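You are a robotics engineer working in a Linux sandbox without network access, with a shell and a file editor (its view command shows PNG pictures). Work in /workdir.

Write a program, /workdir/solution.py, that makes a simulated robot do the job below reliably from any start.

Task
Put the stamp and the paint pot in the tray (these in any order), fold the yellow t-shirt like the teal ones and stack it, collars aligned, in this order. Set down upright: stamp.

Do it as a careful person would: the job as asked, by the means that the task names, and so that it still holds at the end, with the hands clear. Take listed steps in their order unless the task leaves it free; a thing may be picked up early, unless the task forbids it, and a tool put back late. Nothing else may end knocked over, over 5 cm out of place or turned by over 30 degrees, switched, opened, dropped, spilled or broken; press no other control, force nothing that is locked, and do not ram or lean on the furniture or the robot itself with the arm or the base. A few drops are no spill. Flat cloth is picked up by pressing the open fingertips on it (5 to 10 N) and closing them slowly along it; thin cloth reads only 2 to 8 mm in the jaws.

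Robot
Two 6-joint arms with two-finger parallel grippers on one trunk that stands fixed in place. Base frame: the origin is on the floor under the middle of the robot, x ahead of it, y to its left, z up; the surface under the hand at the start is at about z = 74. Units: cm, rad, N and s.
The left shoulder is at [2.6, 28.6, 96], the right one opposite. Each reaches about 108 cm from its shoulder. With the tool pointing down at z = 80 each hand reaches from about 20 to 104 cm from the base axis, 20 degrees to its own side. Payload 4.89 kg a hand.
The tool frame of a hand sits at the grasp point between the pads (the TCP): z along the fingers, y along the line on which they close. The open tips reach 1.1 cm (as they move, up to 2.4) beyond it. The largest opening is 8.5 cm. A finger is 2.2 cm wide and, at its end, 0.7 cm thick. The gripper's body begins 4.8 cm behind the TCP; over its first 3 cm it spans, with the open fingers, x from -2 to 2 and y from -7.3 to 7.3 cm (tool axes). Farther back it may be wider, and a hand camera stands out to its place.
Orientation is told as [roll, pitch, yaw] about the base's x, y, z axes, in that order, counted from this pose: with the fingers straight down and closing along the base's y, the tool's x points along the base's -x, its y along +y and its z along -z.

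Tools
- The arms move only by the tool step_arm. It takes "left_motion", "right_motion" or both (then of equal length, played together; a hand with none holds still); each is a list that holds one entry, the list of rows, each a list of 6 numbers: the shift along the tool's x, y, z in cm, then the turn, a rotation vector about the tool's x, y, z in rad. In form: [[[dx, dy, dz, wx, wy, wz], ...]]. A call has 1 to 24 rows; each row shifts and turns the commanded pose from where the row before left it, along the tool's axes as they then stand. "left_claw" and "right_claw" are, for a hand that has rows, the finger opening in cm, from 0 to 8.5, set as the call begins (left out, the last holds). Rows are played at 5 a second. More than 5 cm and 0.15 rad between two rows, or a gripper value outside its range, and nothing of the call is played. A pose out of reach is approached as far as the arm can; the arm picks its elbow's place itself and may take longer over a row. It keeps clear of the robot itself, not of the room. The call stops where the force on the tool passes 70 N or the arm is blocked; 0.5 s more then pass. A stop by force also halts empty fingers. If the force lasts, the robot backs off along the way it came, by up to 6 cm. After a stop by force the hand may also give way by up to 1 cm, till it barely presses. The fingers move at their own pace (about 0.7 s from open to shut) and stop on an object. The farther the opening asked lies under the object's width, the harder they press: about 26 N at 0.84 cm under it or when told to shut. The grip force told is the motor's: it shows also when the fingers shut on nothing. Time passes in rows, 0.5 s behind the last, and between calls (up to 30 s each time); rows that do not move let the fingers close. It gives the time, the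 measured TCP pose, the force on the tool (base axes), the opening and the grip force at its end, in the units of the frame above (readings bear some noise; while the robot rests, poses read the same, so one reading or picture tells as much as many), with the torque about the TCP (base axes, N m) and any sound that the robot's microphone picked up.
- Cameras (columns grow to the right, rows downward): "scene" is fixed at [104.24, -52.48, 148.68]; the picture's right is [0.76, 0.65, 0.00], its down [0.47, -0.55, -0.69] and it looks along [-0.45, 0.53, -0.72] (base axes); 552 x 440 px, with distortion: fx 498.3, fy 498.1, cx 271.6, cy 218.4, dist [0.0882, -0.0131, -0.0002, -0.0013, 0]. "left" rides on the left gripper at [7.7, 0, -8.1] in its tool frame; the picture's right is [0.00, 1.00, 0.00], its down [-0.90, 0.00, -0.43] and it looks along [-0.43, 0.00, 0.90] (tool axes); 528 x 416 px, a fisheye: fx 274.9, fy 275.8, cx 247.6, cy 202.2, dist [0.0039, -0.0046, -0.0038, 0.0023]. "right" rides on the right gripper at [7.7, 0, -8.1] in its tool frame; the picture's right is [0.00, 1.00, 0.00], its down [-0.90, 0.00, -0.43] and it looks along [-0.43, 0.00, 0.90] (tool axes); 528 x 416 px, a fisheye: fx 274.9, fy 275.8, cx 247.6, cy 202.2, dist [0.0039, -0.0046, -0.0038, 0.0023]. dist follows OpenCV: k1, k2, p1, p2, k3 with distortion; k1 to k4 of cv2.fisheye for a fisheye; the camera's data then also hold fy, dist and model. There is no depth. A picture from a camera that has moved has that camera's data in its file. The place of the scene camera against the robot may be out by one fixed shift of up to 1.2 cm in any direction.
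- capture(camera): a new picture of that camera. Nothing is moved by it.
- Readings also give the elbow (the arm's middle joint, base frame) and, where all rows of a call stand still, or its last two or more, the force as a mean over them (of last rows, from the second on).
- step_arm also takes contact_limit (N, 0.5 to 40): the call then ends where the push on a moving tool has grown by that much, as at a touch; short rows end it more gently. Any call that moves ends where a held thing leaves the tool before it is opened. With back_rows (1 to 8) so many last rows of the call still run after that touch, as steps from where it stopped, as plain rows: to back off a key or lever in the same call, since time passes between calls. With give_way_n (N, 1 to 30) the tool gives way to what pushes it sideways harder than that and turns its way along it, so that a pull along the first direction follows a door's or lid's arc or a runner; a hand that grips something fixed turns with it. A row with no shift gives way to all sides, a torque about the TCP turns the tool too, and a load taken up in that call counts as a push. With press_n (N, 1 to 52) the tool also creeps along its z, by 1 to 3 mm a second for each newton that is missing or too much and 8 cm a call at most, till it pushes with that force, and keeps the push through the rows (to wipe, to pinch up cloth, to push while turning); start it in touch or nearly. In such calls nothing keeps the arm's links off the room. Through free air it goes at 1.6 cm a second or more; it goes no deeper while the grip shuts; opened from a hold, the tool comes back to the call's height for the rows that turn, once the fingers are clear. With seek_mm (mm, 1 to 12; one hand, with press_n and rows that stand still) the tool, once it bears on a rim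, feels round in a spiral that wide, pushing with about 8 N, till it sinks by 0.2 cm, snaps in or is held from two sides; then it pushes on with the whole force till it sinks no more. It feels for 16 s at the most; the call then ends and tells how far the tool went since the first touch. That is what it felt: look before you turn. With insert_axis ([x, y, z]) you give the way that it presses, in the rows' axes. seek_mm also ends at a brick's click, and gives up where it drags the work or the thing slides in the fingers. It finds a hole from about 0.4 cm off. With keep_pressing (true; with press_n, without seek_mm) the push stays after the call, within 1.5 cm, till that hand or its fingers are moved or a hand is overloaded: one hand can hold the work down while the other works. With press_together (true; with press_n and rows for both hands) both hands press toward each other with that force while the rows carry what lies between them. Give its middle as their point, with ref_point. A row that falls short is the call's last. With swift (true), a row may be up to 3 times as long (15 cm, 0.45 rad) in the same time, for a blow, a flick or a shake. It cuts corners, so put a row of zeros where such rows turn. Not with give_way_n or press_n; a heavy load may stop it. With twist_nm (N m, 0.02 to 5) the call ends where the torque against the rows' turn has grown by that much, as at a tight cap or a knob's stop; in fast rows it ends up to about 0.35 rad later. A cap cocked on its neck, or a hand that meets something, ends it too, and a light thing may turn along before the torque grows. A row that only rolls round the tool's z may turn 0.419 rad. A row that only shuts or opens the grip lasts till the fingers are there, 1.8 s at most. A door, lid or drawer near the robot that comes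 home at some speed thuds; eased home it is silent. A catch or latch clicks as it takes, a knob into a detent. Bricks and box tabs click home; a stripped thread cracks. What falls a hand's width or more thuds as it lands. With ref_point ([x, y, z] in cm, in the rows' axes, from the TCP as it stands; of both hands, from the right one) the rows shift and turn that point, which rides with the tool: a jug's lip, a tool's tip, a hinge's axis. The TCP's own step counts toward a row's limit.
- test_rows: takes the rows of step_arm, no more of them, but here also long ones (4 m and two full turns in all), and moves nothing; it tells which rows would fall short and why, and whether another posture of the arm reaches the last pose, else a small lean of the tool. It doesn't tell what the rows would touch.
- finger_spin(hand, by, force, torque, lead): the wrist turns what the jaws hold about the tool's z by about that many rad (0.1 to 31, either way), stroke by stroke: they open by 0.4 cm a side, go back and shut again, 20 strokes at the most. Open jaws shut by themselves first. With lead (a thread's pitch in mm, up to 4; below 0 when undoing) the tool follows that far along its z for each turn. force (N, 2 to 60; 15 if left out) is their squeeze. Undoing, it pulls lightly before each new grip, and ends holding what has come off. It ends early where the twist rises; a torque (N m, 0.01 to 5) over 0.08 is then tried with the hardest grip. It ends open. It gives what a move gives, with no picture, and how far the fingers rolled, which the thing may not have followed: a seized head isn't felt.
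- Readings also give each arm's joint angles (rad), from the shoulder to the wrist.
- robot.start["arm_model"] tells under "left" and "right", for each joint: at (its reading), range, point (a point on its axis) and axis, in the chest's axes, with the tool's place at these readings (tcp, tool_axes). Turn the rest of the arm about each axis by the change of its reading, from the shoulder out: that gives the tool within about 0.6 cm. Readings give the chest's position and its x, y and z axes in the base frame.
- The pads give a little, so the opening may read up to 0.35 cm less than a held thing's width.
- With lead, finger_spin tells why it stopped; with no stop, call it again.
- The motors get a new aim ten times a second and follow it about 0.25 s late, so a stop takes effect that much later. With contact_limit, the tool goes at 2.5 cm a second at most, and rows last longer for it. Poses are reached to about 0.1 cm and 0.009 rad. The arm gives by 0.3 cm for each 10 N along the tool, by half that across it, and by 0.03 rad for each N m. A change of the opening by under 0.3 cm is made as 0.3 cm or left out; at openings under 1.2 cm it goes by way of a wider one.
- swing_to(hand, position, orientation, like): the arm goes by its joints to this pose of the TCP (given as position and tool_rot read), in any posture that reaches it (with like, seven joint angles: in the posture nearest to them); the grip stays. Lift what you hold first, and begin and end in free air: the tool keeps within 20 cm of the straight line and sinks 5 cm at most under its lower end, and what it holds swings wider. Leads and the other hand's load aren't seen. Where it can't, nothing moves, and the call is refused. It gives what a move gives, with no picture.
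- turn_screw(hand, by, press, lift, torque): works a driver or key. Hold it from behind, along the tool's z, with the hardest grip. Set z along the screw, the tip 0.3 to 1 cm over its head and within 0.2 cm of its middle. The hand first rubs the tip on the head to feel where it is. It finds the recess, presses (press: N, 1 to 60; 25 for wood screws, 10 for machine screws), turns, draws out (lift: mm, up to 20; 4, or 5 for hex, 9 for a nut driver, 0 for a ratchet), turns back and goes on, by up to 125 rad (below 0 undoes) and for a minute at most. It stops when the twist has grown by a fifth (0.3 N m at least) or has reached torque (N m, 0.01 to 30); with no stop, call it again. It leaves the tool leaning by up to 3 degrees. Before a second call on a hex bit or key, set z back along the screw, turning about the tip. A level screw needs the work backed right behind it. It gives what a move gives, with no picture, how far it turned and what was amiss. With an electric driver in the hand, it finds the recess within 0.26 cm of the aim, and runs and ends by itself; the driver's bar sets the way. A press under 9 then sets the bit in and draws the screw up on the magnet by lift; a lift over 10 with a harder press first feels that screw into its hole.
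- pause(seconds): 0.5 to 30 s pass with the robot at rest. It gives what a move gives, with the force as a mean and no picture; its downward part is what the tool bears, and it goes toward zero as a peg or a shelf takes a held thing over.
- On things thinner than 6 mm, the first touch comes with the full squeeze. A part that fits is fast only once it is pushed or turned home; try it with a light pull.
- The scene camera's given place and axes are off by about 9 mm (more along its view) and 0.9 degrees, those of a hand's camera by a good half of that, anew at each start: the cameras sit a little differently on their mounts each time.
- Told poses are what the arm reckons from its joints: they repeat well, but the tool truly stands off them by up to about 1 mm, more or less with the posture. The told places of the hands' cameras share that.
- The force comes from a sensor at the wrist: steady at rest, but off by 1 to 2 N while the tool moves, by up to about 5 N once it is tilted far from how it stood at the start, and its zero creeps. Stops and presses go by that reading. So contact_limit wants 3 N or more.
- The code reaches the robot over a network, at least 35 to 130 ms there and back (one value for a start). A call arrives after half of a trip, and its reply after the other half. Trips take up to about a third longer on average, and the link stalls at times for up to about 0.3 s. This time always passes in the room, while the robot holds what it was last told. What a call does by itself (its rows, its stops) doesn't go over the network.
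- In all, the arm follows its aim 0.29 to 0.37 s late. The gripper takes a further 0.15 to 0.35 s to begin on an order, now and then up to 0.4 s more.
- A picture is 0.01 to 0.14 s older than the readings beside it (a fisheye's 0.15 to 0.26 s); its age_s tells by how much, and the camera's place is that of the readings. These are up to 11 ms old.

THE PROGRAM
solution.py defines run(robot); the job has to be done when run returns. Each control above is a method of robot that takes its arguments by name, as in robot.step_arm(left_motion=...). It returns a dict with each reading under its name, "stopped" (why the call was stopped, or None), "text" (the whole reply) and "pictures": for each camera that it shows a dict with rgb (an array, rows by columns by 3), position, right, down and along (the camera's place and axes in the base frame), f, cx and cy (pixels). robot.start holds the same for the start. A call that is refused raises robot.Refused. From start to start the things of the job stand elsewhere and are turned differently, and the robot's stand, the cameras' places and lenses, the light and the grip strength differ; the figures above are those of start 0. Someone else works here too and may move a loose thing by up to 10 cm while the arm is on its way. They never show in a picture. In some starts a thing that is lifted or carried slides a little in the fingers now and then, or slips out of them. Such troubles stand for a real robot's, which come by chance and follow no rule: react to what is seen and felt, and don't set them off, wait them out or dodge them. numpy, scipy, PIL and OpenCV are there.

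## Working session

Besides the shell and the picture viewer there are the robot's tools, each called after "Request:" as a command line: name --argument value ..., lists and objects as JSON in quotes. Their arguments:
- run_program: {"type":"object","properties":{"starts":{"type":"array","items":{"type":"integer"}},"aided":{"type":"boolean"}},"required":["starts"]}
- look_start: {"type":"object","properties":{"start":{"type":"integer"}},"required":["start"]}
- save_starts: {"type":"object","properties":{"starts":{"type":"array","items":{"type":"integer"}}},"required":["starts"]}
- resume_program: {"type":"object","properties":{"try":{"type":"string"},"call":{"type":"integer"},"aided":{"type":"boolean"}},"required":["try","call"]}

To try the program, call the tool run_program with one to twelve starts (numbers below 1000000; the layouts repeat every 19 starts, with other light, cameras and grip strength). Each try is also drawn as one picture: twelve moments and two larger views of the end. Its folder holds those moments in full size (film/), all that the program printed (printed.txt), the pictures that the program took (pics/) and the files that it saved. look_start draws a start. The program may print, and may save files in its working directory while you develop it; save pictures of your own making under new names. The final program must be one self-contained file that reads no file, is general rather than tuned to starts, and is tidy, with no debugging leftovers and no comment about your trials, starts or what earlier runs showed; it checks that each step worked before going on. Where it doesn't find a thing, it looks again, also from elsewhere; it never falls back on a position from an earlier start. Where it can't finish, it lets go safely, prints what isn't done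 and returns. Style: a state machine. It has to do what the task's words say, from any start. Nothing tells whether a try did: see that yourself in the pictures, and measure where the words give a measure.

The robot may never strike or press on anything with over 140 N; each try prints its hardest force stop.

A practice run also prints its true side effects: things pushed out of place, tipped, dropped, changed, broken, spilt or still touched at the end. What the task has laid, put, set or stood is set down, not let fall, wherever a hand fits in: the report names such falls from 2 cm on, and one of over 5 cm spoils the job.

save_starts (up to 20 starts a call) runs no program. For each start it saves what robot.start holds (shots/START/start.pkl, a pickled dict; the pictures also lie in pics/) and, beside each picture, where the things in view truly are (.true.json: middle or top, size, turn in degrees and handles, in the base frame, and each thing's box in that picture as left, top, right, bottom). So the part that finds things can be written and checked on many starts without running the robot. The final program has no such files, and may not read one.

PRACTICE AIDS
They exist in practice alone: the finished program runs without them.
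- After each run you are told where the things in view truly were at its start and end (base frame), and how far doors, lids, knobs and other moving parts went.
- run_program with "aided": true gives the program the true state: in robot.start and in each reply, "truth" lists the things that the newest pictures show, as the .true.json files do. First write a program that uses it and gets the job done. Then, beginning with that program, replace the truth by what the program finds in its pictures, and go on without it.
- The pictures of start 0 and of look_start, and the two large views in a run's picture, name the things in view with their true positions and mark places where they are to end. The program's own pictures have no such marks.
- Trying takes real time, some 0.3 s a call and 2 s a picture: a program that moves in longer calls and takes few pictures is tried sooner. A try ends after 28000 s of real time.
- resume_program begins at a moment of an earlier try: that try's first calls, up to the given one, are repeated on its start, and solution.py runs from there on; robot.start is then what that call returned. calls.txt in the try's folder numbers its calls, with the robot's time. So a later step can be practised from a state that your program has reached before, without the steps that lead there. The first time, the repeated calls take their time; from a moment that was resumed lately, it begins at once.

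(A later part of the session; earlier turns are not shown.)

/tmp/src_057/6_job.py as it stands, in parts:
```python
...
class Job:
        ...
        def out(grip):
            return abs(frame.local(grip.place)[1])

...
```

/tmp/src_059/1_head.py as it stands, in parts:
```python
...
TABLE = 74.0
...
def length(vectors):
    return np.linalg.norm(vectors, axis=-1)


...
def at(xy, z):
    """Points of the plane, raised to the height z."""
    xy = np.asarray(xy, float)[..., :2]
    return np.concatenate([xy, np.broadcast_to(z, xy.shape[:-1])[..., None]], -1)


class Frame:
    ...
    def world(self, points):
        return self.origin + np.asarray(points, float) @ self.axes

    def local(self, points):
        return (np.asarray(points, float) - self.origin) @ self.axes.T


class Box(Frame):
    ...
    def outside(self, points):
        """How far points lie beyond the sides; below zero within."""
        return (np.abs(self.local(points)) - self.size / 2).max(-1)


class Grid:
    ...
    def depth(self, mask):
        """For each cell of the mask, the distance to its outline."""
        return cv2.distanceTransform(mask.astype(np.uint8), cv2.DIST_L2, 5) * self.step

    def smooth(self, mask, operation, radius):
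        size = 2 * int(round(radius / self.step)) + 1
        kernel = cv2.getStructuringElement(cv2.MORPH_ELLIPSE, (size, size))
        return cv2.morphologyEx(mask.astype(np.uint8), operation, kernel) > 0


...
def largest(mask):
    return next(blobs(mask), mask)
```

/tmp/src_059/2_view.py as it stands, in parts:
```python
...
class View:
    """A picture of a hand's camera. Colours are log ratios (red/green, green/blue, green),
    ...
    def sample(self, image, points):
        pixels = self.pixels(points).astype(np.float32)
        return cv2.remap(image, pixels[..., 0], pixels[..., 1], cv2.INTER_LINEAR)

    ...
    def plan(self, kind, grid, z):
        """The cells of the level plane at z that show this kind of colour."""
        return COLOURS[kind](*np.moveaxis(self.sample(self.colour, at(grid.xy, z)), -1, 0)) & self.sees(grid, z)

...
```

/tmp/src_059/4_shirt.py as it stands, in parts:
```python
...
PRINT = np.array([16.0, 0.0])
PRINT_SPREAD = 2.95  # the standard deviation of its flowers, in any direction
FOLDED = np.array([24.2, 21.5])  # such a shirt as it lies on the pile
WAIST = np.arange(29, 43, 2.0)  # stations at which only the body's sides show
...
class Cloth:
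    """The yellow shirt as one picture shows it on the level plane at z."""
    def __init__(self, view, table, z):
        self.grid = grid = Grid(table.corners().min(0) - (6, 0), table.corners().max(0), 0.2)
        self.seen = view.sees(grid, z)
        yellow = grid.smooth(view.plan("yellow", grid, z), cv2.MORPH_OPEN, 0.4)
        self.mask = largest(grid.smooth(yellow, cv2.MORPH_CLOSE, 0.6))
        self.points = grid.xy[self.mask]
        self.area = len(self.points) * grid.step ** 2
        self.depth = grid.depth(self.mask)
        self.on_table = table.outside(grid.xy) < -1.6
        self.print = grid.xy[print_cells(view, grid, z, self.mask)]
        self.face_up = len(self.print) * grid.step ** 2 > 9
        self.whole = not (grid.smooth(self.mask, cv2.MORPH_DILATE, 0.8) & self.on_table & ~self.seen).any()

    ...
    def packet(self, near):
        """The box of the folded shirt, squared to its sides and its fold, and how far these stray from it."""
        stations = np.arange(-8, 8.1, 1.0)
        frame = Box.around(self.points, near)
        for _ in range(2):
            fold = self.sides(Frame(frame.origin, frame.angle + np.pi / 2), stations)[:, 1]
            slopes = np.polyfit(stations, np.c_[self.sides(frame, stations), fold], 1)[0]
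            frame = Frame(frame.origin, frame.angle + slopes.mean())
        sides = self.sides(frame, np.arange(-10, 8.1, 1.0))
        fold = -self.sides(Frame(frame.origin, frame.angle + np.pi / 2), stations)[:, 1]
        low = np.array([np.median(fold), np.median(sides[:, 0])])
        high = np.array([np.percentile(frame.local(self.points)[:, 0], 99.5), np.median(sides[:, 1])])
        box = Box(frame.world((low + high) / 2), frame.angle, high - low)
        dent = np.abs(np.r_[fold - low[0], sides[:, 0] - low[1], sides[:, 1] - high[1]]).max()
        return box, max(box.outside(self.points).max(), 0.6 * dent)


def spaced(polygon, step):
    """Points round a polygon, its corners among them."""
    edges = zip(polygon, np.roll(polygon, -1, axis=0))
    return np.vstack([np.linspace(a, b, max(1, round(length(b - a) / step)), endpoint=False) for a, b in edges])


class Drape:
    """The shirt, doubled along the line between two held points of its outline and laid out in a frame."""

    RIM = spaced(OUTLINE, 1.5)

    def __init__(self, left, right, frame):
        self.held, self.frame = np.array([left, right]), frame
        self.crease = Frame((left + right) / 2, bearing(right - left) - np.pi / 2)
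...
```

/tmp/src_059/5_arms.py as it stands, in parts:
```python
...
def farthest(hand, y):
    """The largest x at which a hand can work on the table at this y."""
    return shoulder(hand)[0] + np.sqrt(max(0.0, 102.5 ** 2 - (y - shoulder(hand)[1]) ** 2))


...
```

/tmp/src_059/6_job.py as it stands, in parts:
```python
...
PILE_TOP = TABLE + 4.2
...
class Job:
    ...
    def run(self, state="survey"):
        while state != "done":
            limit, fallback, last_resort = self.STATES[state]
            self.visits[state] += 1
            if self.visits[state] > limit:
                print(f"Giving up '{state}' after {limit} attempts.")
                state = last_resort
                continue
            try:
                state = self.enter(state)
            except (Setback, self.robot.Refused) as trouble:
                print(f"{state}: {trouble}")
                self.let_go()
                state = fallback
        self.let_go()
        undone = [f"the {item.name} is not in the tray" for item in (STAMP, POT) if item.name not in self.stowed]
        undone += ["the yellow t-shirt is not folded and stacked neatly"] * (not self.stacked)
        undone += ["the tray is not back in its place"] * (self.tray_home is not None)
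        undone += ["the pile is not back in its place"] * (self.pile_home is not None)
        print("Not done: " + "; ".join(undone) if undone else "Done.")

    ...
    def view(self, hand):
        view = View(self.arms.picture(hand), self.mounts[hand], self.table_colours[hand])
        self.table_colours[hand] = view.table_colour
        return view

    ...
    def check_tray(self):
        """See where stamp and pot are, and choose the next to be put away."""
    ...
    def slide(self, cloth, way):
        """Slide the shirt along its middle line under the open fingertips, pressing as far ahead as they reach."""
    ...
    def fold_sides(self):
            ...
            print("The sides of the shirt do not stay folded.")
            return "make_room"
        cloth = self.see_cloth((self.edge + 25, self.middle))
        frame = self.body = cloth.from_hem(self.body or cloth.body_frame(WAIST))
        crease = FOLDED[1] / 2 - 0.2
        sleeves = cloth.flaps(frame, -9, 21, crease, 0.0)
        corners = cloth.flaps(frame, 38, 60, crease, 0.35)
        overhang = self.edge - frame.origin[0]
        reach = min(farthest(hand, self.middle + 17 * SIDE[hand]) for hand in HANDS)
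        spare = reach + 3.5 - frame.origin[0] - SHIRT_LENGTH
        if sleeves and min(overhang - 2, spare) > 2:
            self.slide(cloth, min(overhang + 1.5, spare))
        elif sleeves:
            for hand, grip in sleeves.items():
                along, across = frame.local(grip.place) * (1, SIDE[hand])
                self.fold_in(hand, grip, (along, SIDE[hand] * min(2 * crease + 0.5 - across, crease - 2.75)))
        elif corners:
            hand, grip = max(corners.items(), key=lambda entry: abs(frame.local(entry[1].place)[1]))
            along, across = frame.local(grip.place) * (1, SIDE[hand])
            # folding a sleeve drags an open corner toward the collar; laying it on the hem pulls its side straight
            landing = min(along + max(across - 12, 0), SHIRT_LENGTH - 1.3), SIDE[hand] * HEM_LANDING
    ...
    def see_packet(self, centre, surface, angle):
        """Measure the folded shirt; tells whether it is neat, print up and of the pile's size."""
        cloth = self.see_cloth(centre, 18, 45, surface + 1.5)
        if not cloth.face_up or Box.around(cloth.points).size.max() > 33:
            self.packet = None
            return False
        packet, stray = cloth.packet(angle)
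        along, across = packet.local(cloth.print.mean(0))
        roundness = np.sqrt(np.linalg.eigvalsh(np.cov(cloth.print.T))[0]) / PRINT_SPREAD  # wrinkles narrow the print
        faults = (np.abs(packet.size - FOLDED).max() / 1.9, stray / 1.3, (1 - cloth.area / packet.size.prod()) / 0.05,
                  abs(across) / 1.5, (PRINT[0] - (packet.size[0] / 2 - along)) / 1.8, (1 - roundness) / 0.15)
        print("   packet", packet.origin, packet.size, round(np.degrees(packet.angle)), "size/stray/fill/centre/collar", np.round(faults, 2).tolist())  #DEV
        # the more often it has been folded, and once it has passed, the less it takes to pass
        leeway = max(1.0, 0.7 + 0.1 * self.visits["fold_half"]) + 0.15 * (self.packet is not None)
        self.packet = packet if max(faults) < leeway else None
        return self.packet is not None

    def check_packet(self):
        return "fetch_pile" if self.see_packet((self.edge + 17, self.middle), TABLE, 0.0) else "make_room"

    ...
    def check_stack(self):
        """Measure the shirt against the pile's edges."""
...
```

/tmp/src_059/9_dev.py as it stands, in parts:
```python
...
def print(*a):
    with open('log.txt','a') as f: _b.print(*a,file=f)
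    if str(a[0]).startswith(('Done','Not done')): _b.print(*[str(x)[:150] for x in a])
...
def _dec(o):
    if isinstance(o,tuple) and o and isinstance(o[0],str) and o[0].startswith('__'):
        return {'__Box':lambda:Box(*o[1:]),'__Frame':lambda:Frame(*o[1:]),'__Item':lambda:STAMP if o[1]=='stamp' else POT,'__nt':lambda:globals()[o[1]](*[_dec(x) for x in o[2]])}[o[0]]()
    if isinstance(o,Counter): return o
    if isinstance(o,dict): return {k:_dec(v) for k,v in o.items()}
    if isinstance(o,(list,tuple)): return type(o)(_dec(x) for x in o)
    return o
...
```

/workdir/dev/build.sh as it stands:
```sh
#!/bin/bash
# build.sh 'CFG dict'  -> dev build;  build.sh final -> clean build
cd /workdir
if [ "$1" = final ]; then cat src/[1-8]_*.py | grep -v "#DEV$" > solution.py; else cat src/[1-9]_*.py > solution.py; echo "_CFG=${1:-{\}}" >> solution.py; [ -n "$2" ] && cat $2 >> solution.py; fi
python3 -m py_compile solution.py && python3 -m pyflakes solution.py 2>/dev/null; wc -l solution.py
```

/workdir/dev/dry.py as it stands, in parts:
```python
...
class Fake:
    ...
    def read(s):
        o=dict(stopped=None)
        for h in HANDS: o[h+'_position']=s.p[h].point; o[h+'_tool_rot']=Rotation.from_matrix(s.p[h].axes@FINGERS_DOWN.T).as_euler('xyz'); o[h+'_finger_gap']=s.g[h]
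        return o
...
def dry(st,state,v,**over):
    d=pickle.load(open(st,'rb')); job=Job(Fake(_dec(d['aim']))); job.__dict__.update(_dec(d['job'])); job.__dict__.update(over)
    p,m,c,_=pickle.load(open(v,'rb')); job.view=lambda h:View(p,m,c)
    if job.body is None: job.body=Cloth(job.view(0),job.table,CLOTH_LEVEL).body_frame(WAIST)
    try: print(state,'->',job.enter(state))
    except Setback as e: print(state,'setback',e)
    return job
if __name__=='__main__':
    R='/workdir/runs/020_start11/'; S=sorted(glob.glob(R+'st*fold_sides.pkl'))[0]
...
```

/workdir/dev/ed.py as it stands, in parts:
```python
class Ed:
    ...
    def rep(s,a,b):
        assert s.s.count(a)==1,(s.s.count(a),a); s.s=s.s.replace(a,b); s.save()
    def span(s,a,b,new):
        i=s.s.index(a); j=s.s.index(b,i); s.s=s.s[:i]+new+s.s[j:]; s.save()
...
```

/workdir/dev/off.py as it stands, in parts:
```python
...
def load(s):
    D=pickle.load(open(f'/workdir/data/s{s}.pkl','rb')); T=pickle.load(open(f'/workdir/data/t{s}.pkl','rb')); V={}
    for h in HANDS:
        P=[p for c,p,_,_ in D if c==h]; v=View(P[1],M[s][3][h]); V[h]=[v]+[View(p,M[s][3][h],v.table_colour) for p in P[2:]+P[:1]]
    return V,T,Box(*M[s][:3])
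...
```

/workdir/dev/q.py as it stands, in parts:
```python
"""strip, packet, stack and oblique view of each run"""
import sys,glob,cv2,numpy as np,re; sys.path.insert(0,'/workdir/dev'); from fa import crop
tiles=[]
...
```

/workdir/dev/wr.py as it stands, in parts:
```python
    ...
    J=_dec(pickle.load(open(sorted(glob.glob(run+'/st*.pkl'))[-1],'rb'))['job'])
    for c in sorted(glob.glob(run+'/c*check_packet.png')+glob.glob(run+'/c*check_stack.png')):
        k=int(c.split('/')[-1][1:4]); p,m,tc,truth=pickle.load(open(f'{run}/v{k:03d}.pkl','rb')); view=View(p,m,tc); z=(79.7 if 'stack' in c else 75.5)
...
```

View /workdir/viz/b.png

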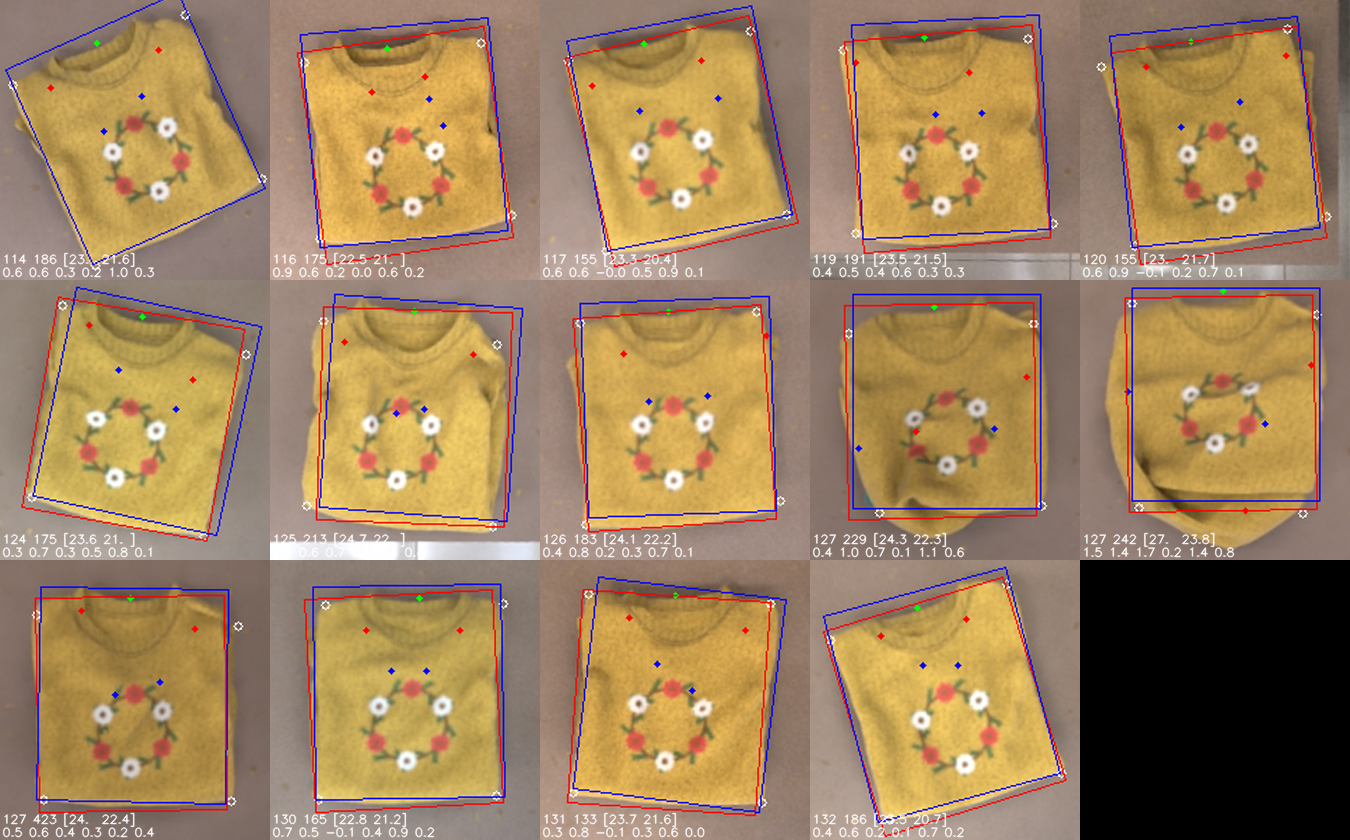

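View /workdir/viz/a.png

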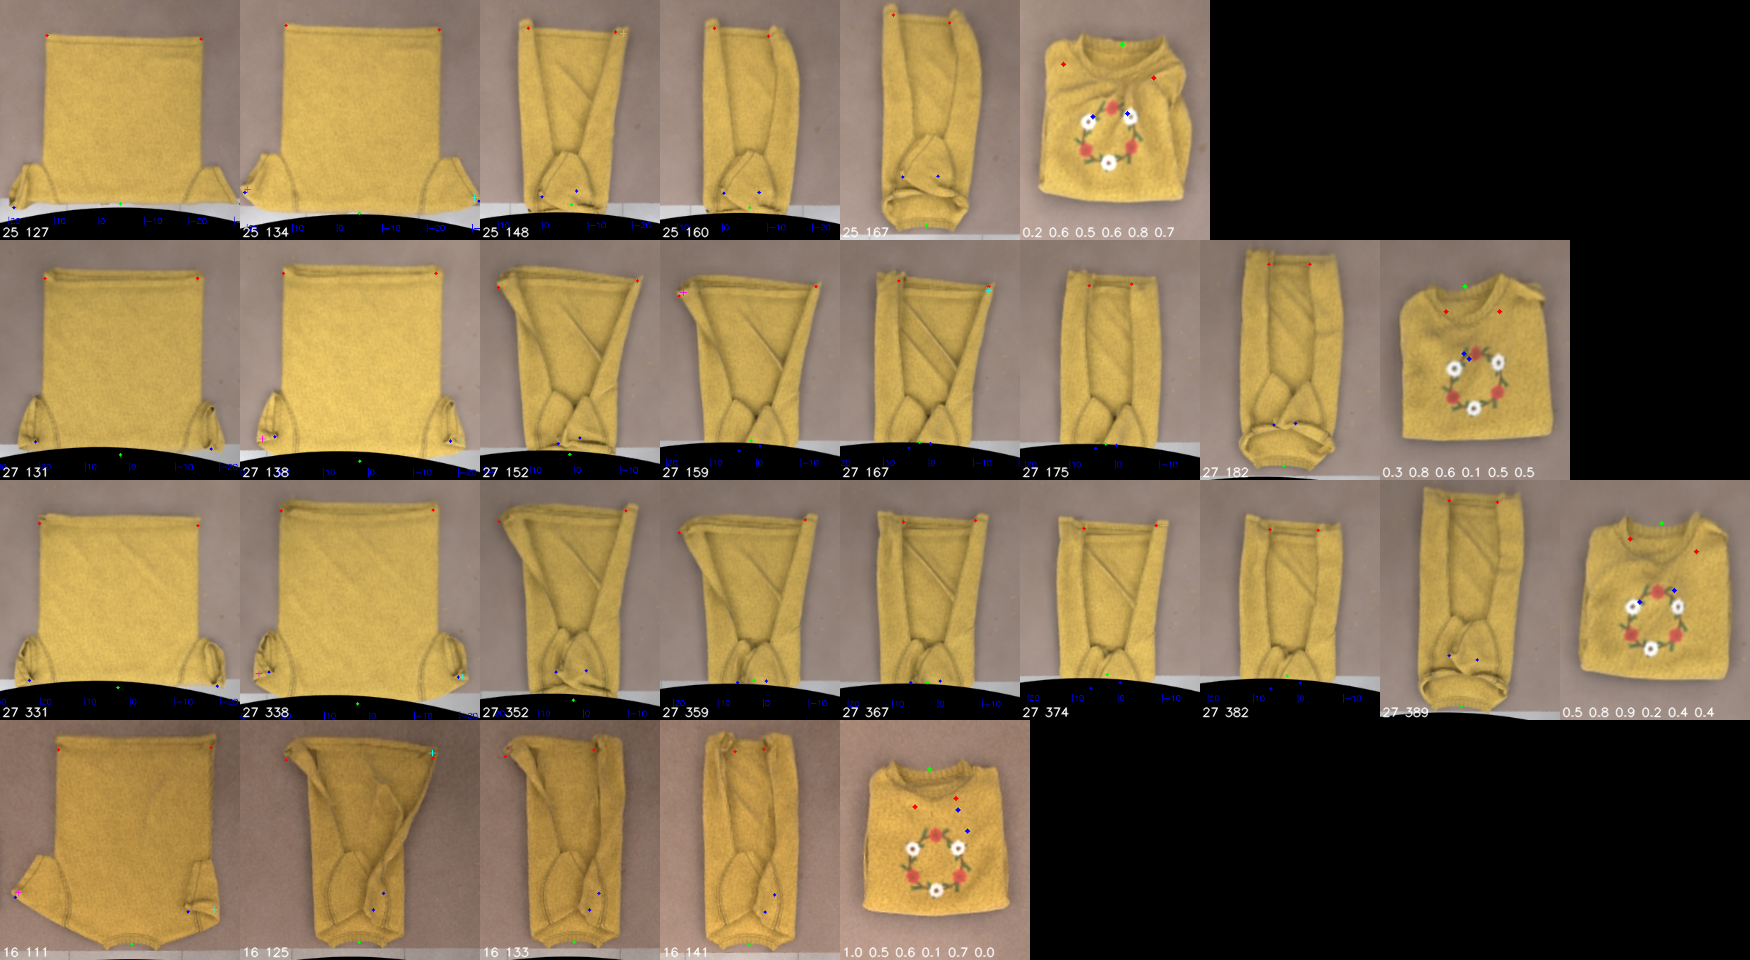

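```bash
cd /workdir && cat > /tmp/e7.py <<'E'
import sys; sys.path.insert(0,'/workdir/dev')
from ed import Ed
e=Ed('6_job.py')
e.span('        reach = min(farthest(hand, self.middle + 17','        elif sleeves:','''        if sleeves and overhang > 4:
            self.slide(cloth, overhang - 1.5)
''')
E
python3 /tmp/e7.py; dev/build.sh; cat > /tmp/sm.py <<'E'
import sys,time; runs=sys.argv[1:]; sys.argv=['x']; exec(open('/workdir/dev/dry.py').read().split("if __name__")[0])
Cloth.__init__=_ci; out=[]
for R in runs:
    table=_dec(pickle.load(open(sorted(glob.glob(R+'/st*check_tray.pkl'))[0],'rb'))['job'])['table']
    for c in sorted(glob.glob(R+'/c*check_stack.png')):
        n=int(c.split('/')[-1][1:4]); p,m,col,T=pickle.load(open(R+f'/v{n:03d}.pkl','rb')); view=View(p,m,col); z=PILE_TOP+1.5
        cl=Cloth(view,table,z)
        if not cl.face_up: continue
        g=cl.grid; box,stray=cl.packet(0.0); colour=view.sample(view.colour,at(g.xy,z)); light=colour[...,2]
        plain=view.plan('yellow',g,z); marks=g.smooth(~plain,cv2.MORPH_DILATE,0.9)
        loc=box.local(g.xy); ring=np.abs(length(g.xy-cl.print.mean(0))-4.2)<2.0
        use=(cl.depth>1.5)&~marks&~ring&(length(loc-(box.size[0]/2+1,0))>8.5)
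        w=use.astype(np.float32); bl=lambda s:cv2.GaussianBlur(light*w,(0,0),s/g.step)/(cv2.GaussianBlur(w,(0,0),s/g.step)+1e-6)
        d=(bl(0.35)-bl(3.0)); v=np.abs(d[use]); score=np.percentile(v,97)
        r,cc=np.argwhere(cl.mask).mean(0).astype(int); im=np.clip(view.sample(view.rgb,at(g.xy,z)),0,255).astype(np.uint8); im=np.pad(im,((80,80),(80,80),(0,0)))[r:r+160,cc:cc+160][::-1,::-1].copy()
        y=[t for t in T if t['name']=='yellow t-shirt'][0]
        cv2.putText(im,f"{R[-3:]} {score:.3f} z{y['top_z']}",(2,156),0,.38,(255,255,255),1,cv2.LINE_AA); out.append((score,im))
out.sort(key=lambda e:e[0]); tiles=[e[1] for e in out]
while len(tiles)%8: tiles.append(tiles[0]*0)
cv2.imwrite('/workdir/viz/a.png',np.vstack([np.hstack(tiles[i:i+8]) for i in range(0,len(tiles),8)])[...,::-1])
E
python3 /tmp/sm.py runs/047_* runs/055_* runs/058_* runs/059_*
```

```text
1735 solution.pyTraceback (most recent call last):
  File "/tmp/sm.py", line 2, in <module>
    Cloth.__init__=_ci; out=[]
                   ^^^
NameError: name '_ci' is not defined
```

View /workdir/viz/a.png

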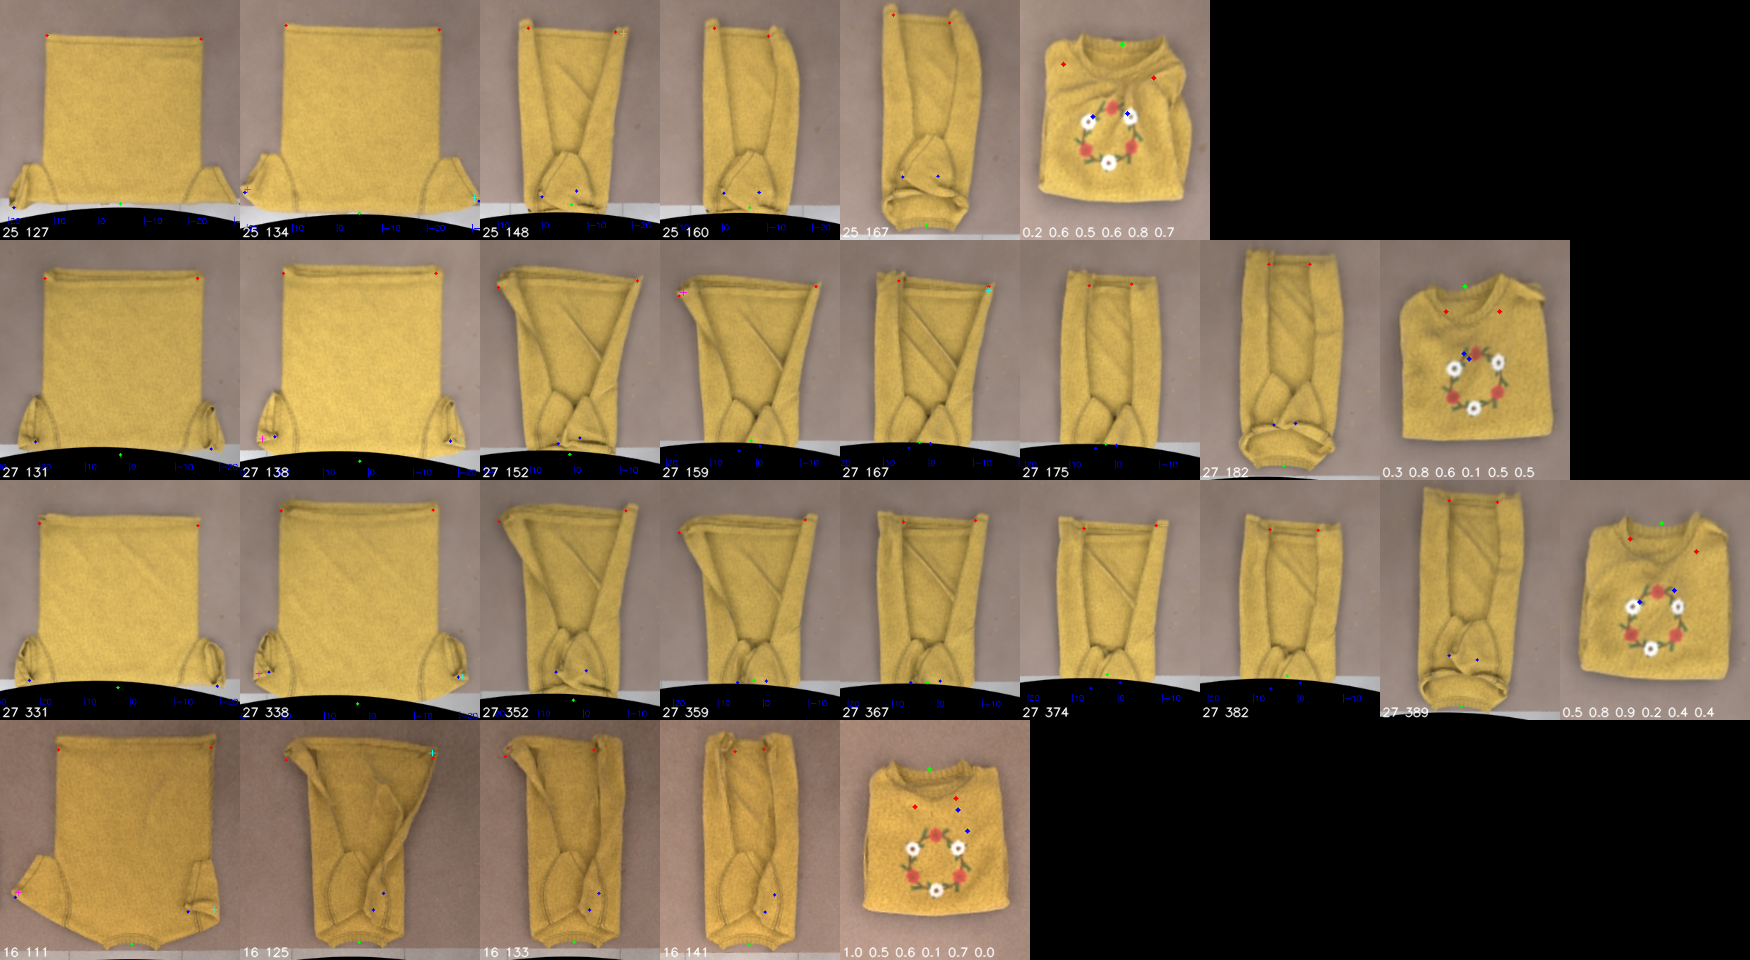

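```bash
cd /workdir && sed -i 's/^Cloth.__init__=_ci; //' /tmp/sm.py && python3 /tmp/sm.py runs/047_* runs/055_* runs/058_* runs/059_* && python3 -c "
import cv2; print(cv2.imread('viz/a.png').shape)"
```

```text
(800, 1280, 3)
```

View /workdir/viz/a.png

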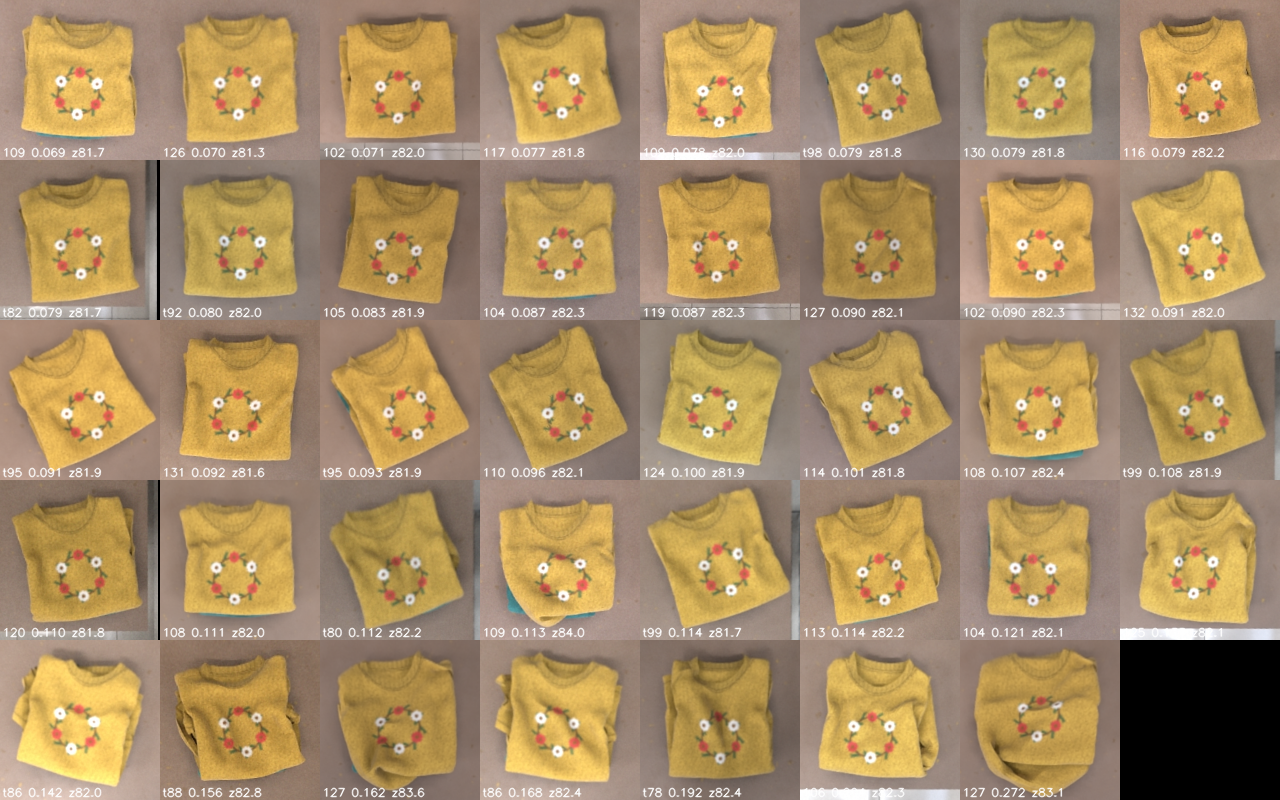

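```bash
cd /workdir && cat > /tmp/e8.py <<'E'
import sys; sys.path.insert(0,'/workdir/dev')
from ed import Ed
e=Ed('4_shirt.py')
e.rep('PRINT_SPREAD = 2.95  # the standard deviation of its flowers, in any direction\n','')
e.rep('''        yellow = grid.smooth(view.plan("yellow", grid, z), cv2.MORPH_OPEN, 0.4)
        self.mask = largest(grid.smooth(yellow, cv2.MORPH_CLOSE, 0.6))
''','''        self.light = view.sample(view.colour, at(grid.xy, z))[..., 2]
        self.yellow = grid.smooth(view.plan("yellow", grid, z), cv2.MORPH_OPEN, 0.4)
        self.mask = largest(grid.smooth(self.yellow, cv2.MORPH_CLOSE, 0.6))
''')
e.rep('''        return box, max(box.outside(self.points).max(), 0.6 * dent)
''','''        return box, max(box.outside(self.points).max(), 0.6 * dent)

    def roughness(self, packet):
        """How strongly wrinkles shade the top of the folded shirt, apart from its rim, wreath and collar."""
        grid = self.grid
        wreath = np.abs(length(grid.xy - self.print.mean(0)) - 4.2) < 2
        collar = length(grid.xy - packet.world((packet.size[0] / 2 + 1, 0))) < 8.5
        plain = (self.depth > 1.5) & (grid.depth(self.yellow) > 0.9) & ~wreath & ~collar

        def blurred(radius):
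            total, weight = (cv2.GaussianBlur(image.astype(np.float32), (0, 0), radius / grid.step)[plain]
                             for image in (self.light * plain, plain))
            return total / weight

        return np.percentile(np.abs(blurred(0.35) - blurred(3.0)), 97) if plain.any() else np.inf
''')
e=Ed('6_job.py')
e.span('        roundness = np.sqrt','        faults =','')
e.rep('(1 - roundness) / 0.15)','cloth.roughness(packet) / 0.128)')
E
python3 /tmp/e8.py; dev/build.sh; cat > /tmp/sm2.py <<'E'
import sys,time; runs=sys.argv[1:]; sys.argv=['x']; exec(open('/workdir/dev/dry.py').read().split("if __name__")[0])
for R in runs:
    table=_dec(pickle.load(open(sorted(glob.glob(R+'/st*check_tray.pkl'))[0],'rb'))['job'])['table']; o=[]
    for c in sorted(glob.glob(R+'/c*_stack.png')+glob.glob(R+'/c*check_packet.png')):
        n=int(c.split('/')[-1][1:4]); p,m,col,T=pickle.load(open(R+f'/v{n:03d}.pkl','rb')); view=View(p,m,col); k=c.split('/')[-1][5:-4]
        cl=Cloth(view,table,(PILE_TOP if k in('check_stack','final_stack') else TABLE)+1.5)
        if not cl.face_up: continue
        o.append(f"{dict(check_packet='p',stack='s',check_stack='C',final_stack='F')[k]}{cl.roughness(cl.packet(0.0)[0])/0.128:.2f}")
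    sys.stdout.write(R[5:8]+' '+R[-3:]+' '+' '.join(o)+'\n')
E
python3 /tmp/sm2.py runs/055_* runs/058_* runs/059_* | paste - - | column -t -s$'\t'
```

```text
1748 solution.pybash: column: command not found
```

```bash
cd /workdir && python3 /tmp/sm2.py runs/055_* runs/058_* runs/059_* 2>&1 | tail -60
```

```text
055 102 p0.76 s0.84 C0.70 F0.68
055 103 
055 104 p0.83 p0.50 s0.45 C0.95 F0.87
055 105 p0.54 s0.57 C0.65 F0.64
055 106 p1.13 s1.31 C1.60
055 108 p0.39 s0.39 C0.87 p0.48 s0.50
055 109 p0.53 s0.52 C0.88 p0.65 s0.67 C0.61 F0.64
055 110 p0.69 s0.72 C0.75 F0.79 F0.69
055 113 p0.56 s0.56 C0.89 F0.88 F0.76
055 t95 p0.50 s0.51 C0.72 F0.78 F0.66
055 t98 p1.03 s1.03 C0.61 F0.62 F0.56
055 t99 p0.62 s0.64 C0.85 F0.79
058 102 p0.80 s0.73 C0.56 F0.48
058 103 p0.51 s0.55
058 104 p0.49 s0.53 C0.68 F0.59 F0.54
058 106 p0.54 s0.55
058 107 p0.63
058 108 p0.78 s0.86 C0.84 F0.74
058 109 p0.83 s0.81 C0.54 F0.62
058 110 
058 113 
058 t95 p0.99 s0.97 C0.71 F0.74 F0.61
058 t96 p0.71
058 t99 p0.63 s0.64 C0.89 F0.83
059 114 p0.50 s0.49 C0.79 F0.96 F0.94
059 116 p0.58 s0.54 C0.62 F0.69
059 117 p0.59 s0.61 C0.60 F0.59
059 119 p0.65 s0.63 C0.68 F0.63 F0.50
059 120 p0.79 s0.78 C0.86 F0.89 F0.61
059 124 p0.55 s0.57 C0.79 F0.69
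059 125 p0.86 s1.19 C1.04 F1.29
059 126 p0.58 s0.58 C0.55 F0.50
059 127 p0.74 s0.76 C1.27 s1.28 C2.12 p0.66 s0.68 C0.70 F0.79
059 130 p0.72 s0.71 C0.62 F0.62
059 131 p0.52 s0.51 C0.72 F0.72 F0.59
059 132 p0.48 s0.49 C0.71 F0.73 F0.58
```

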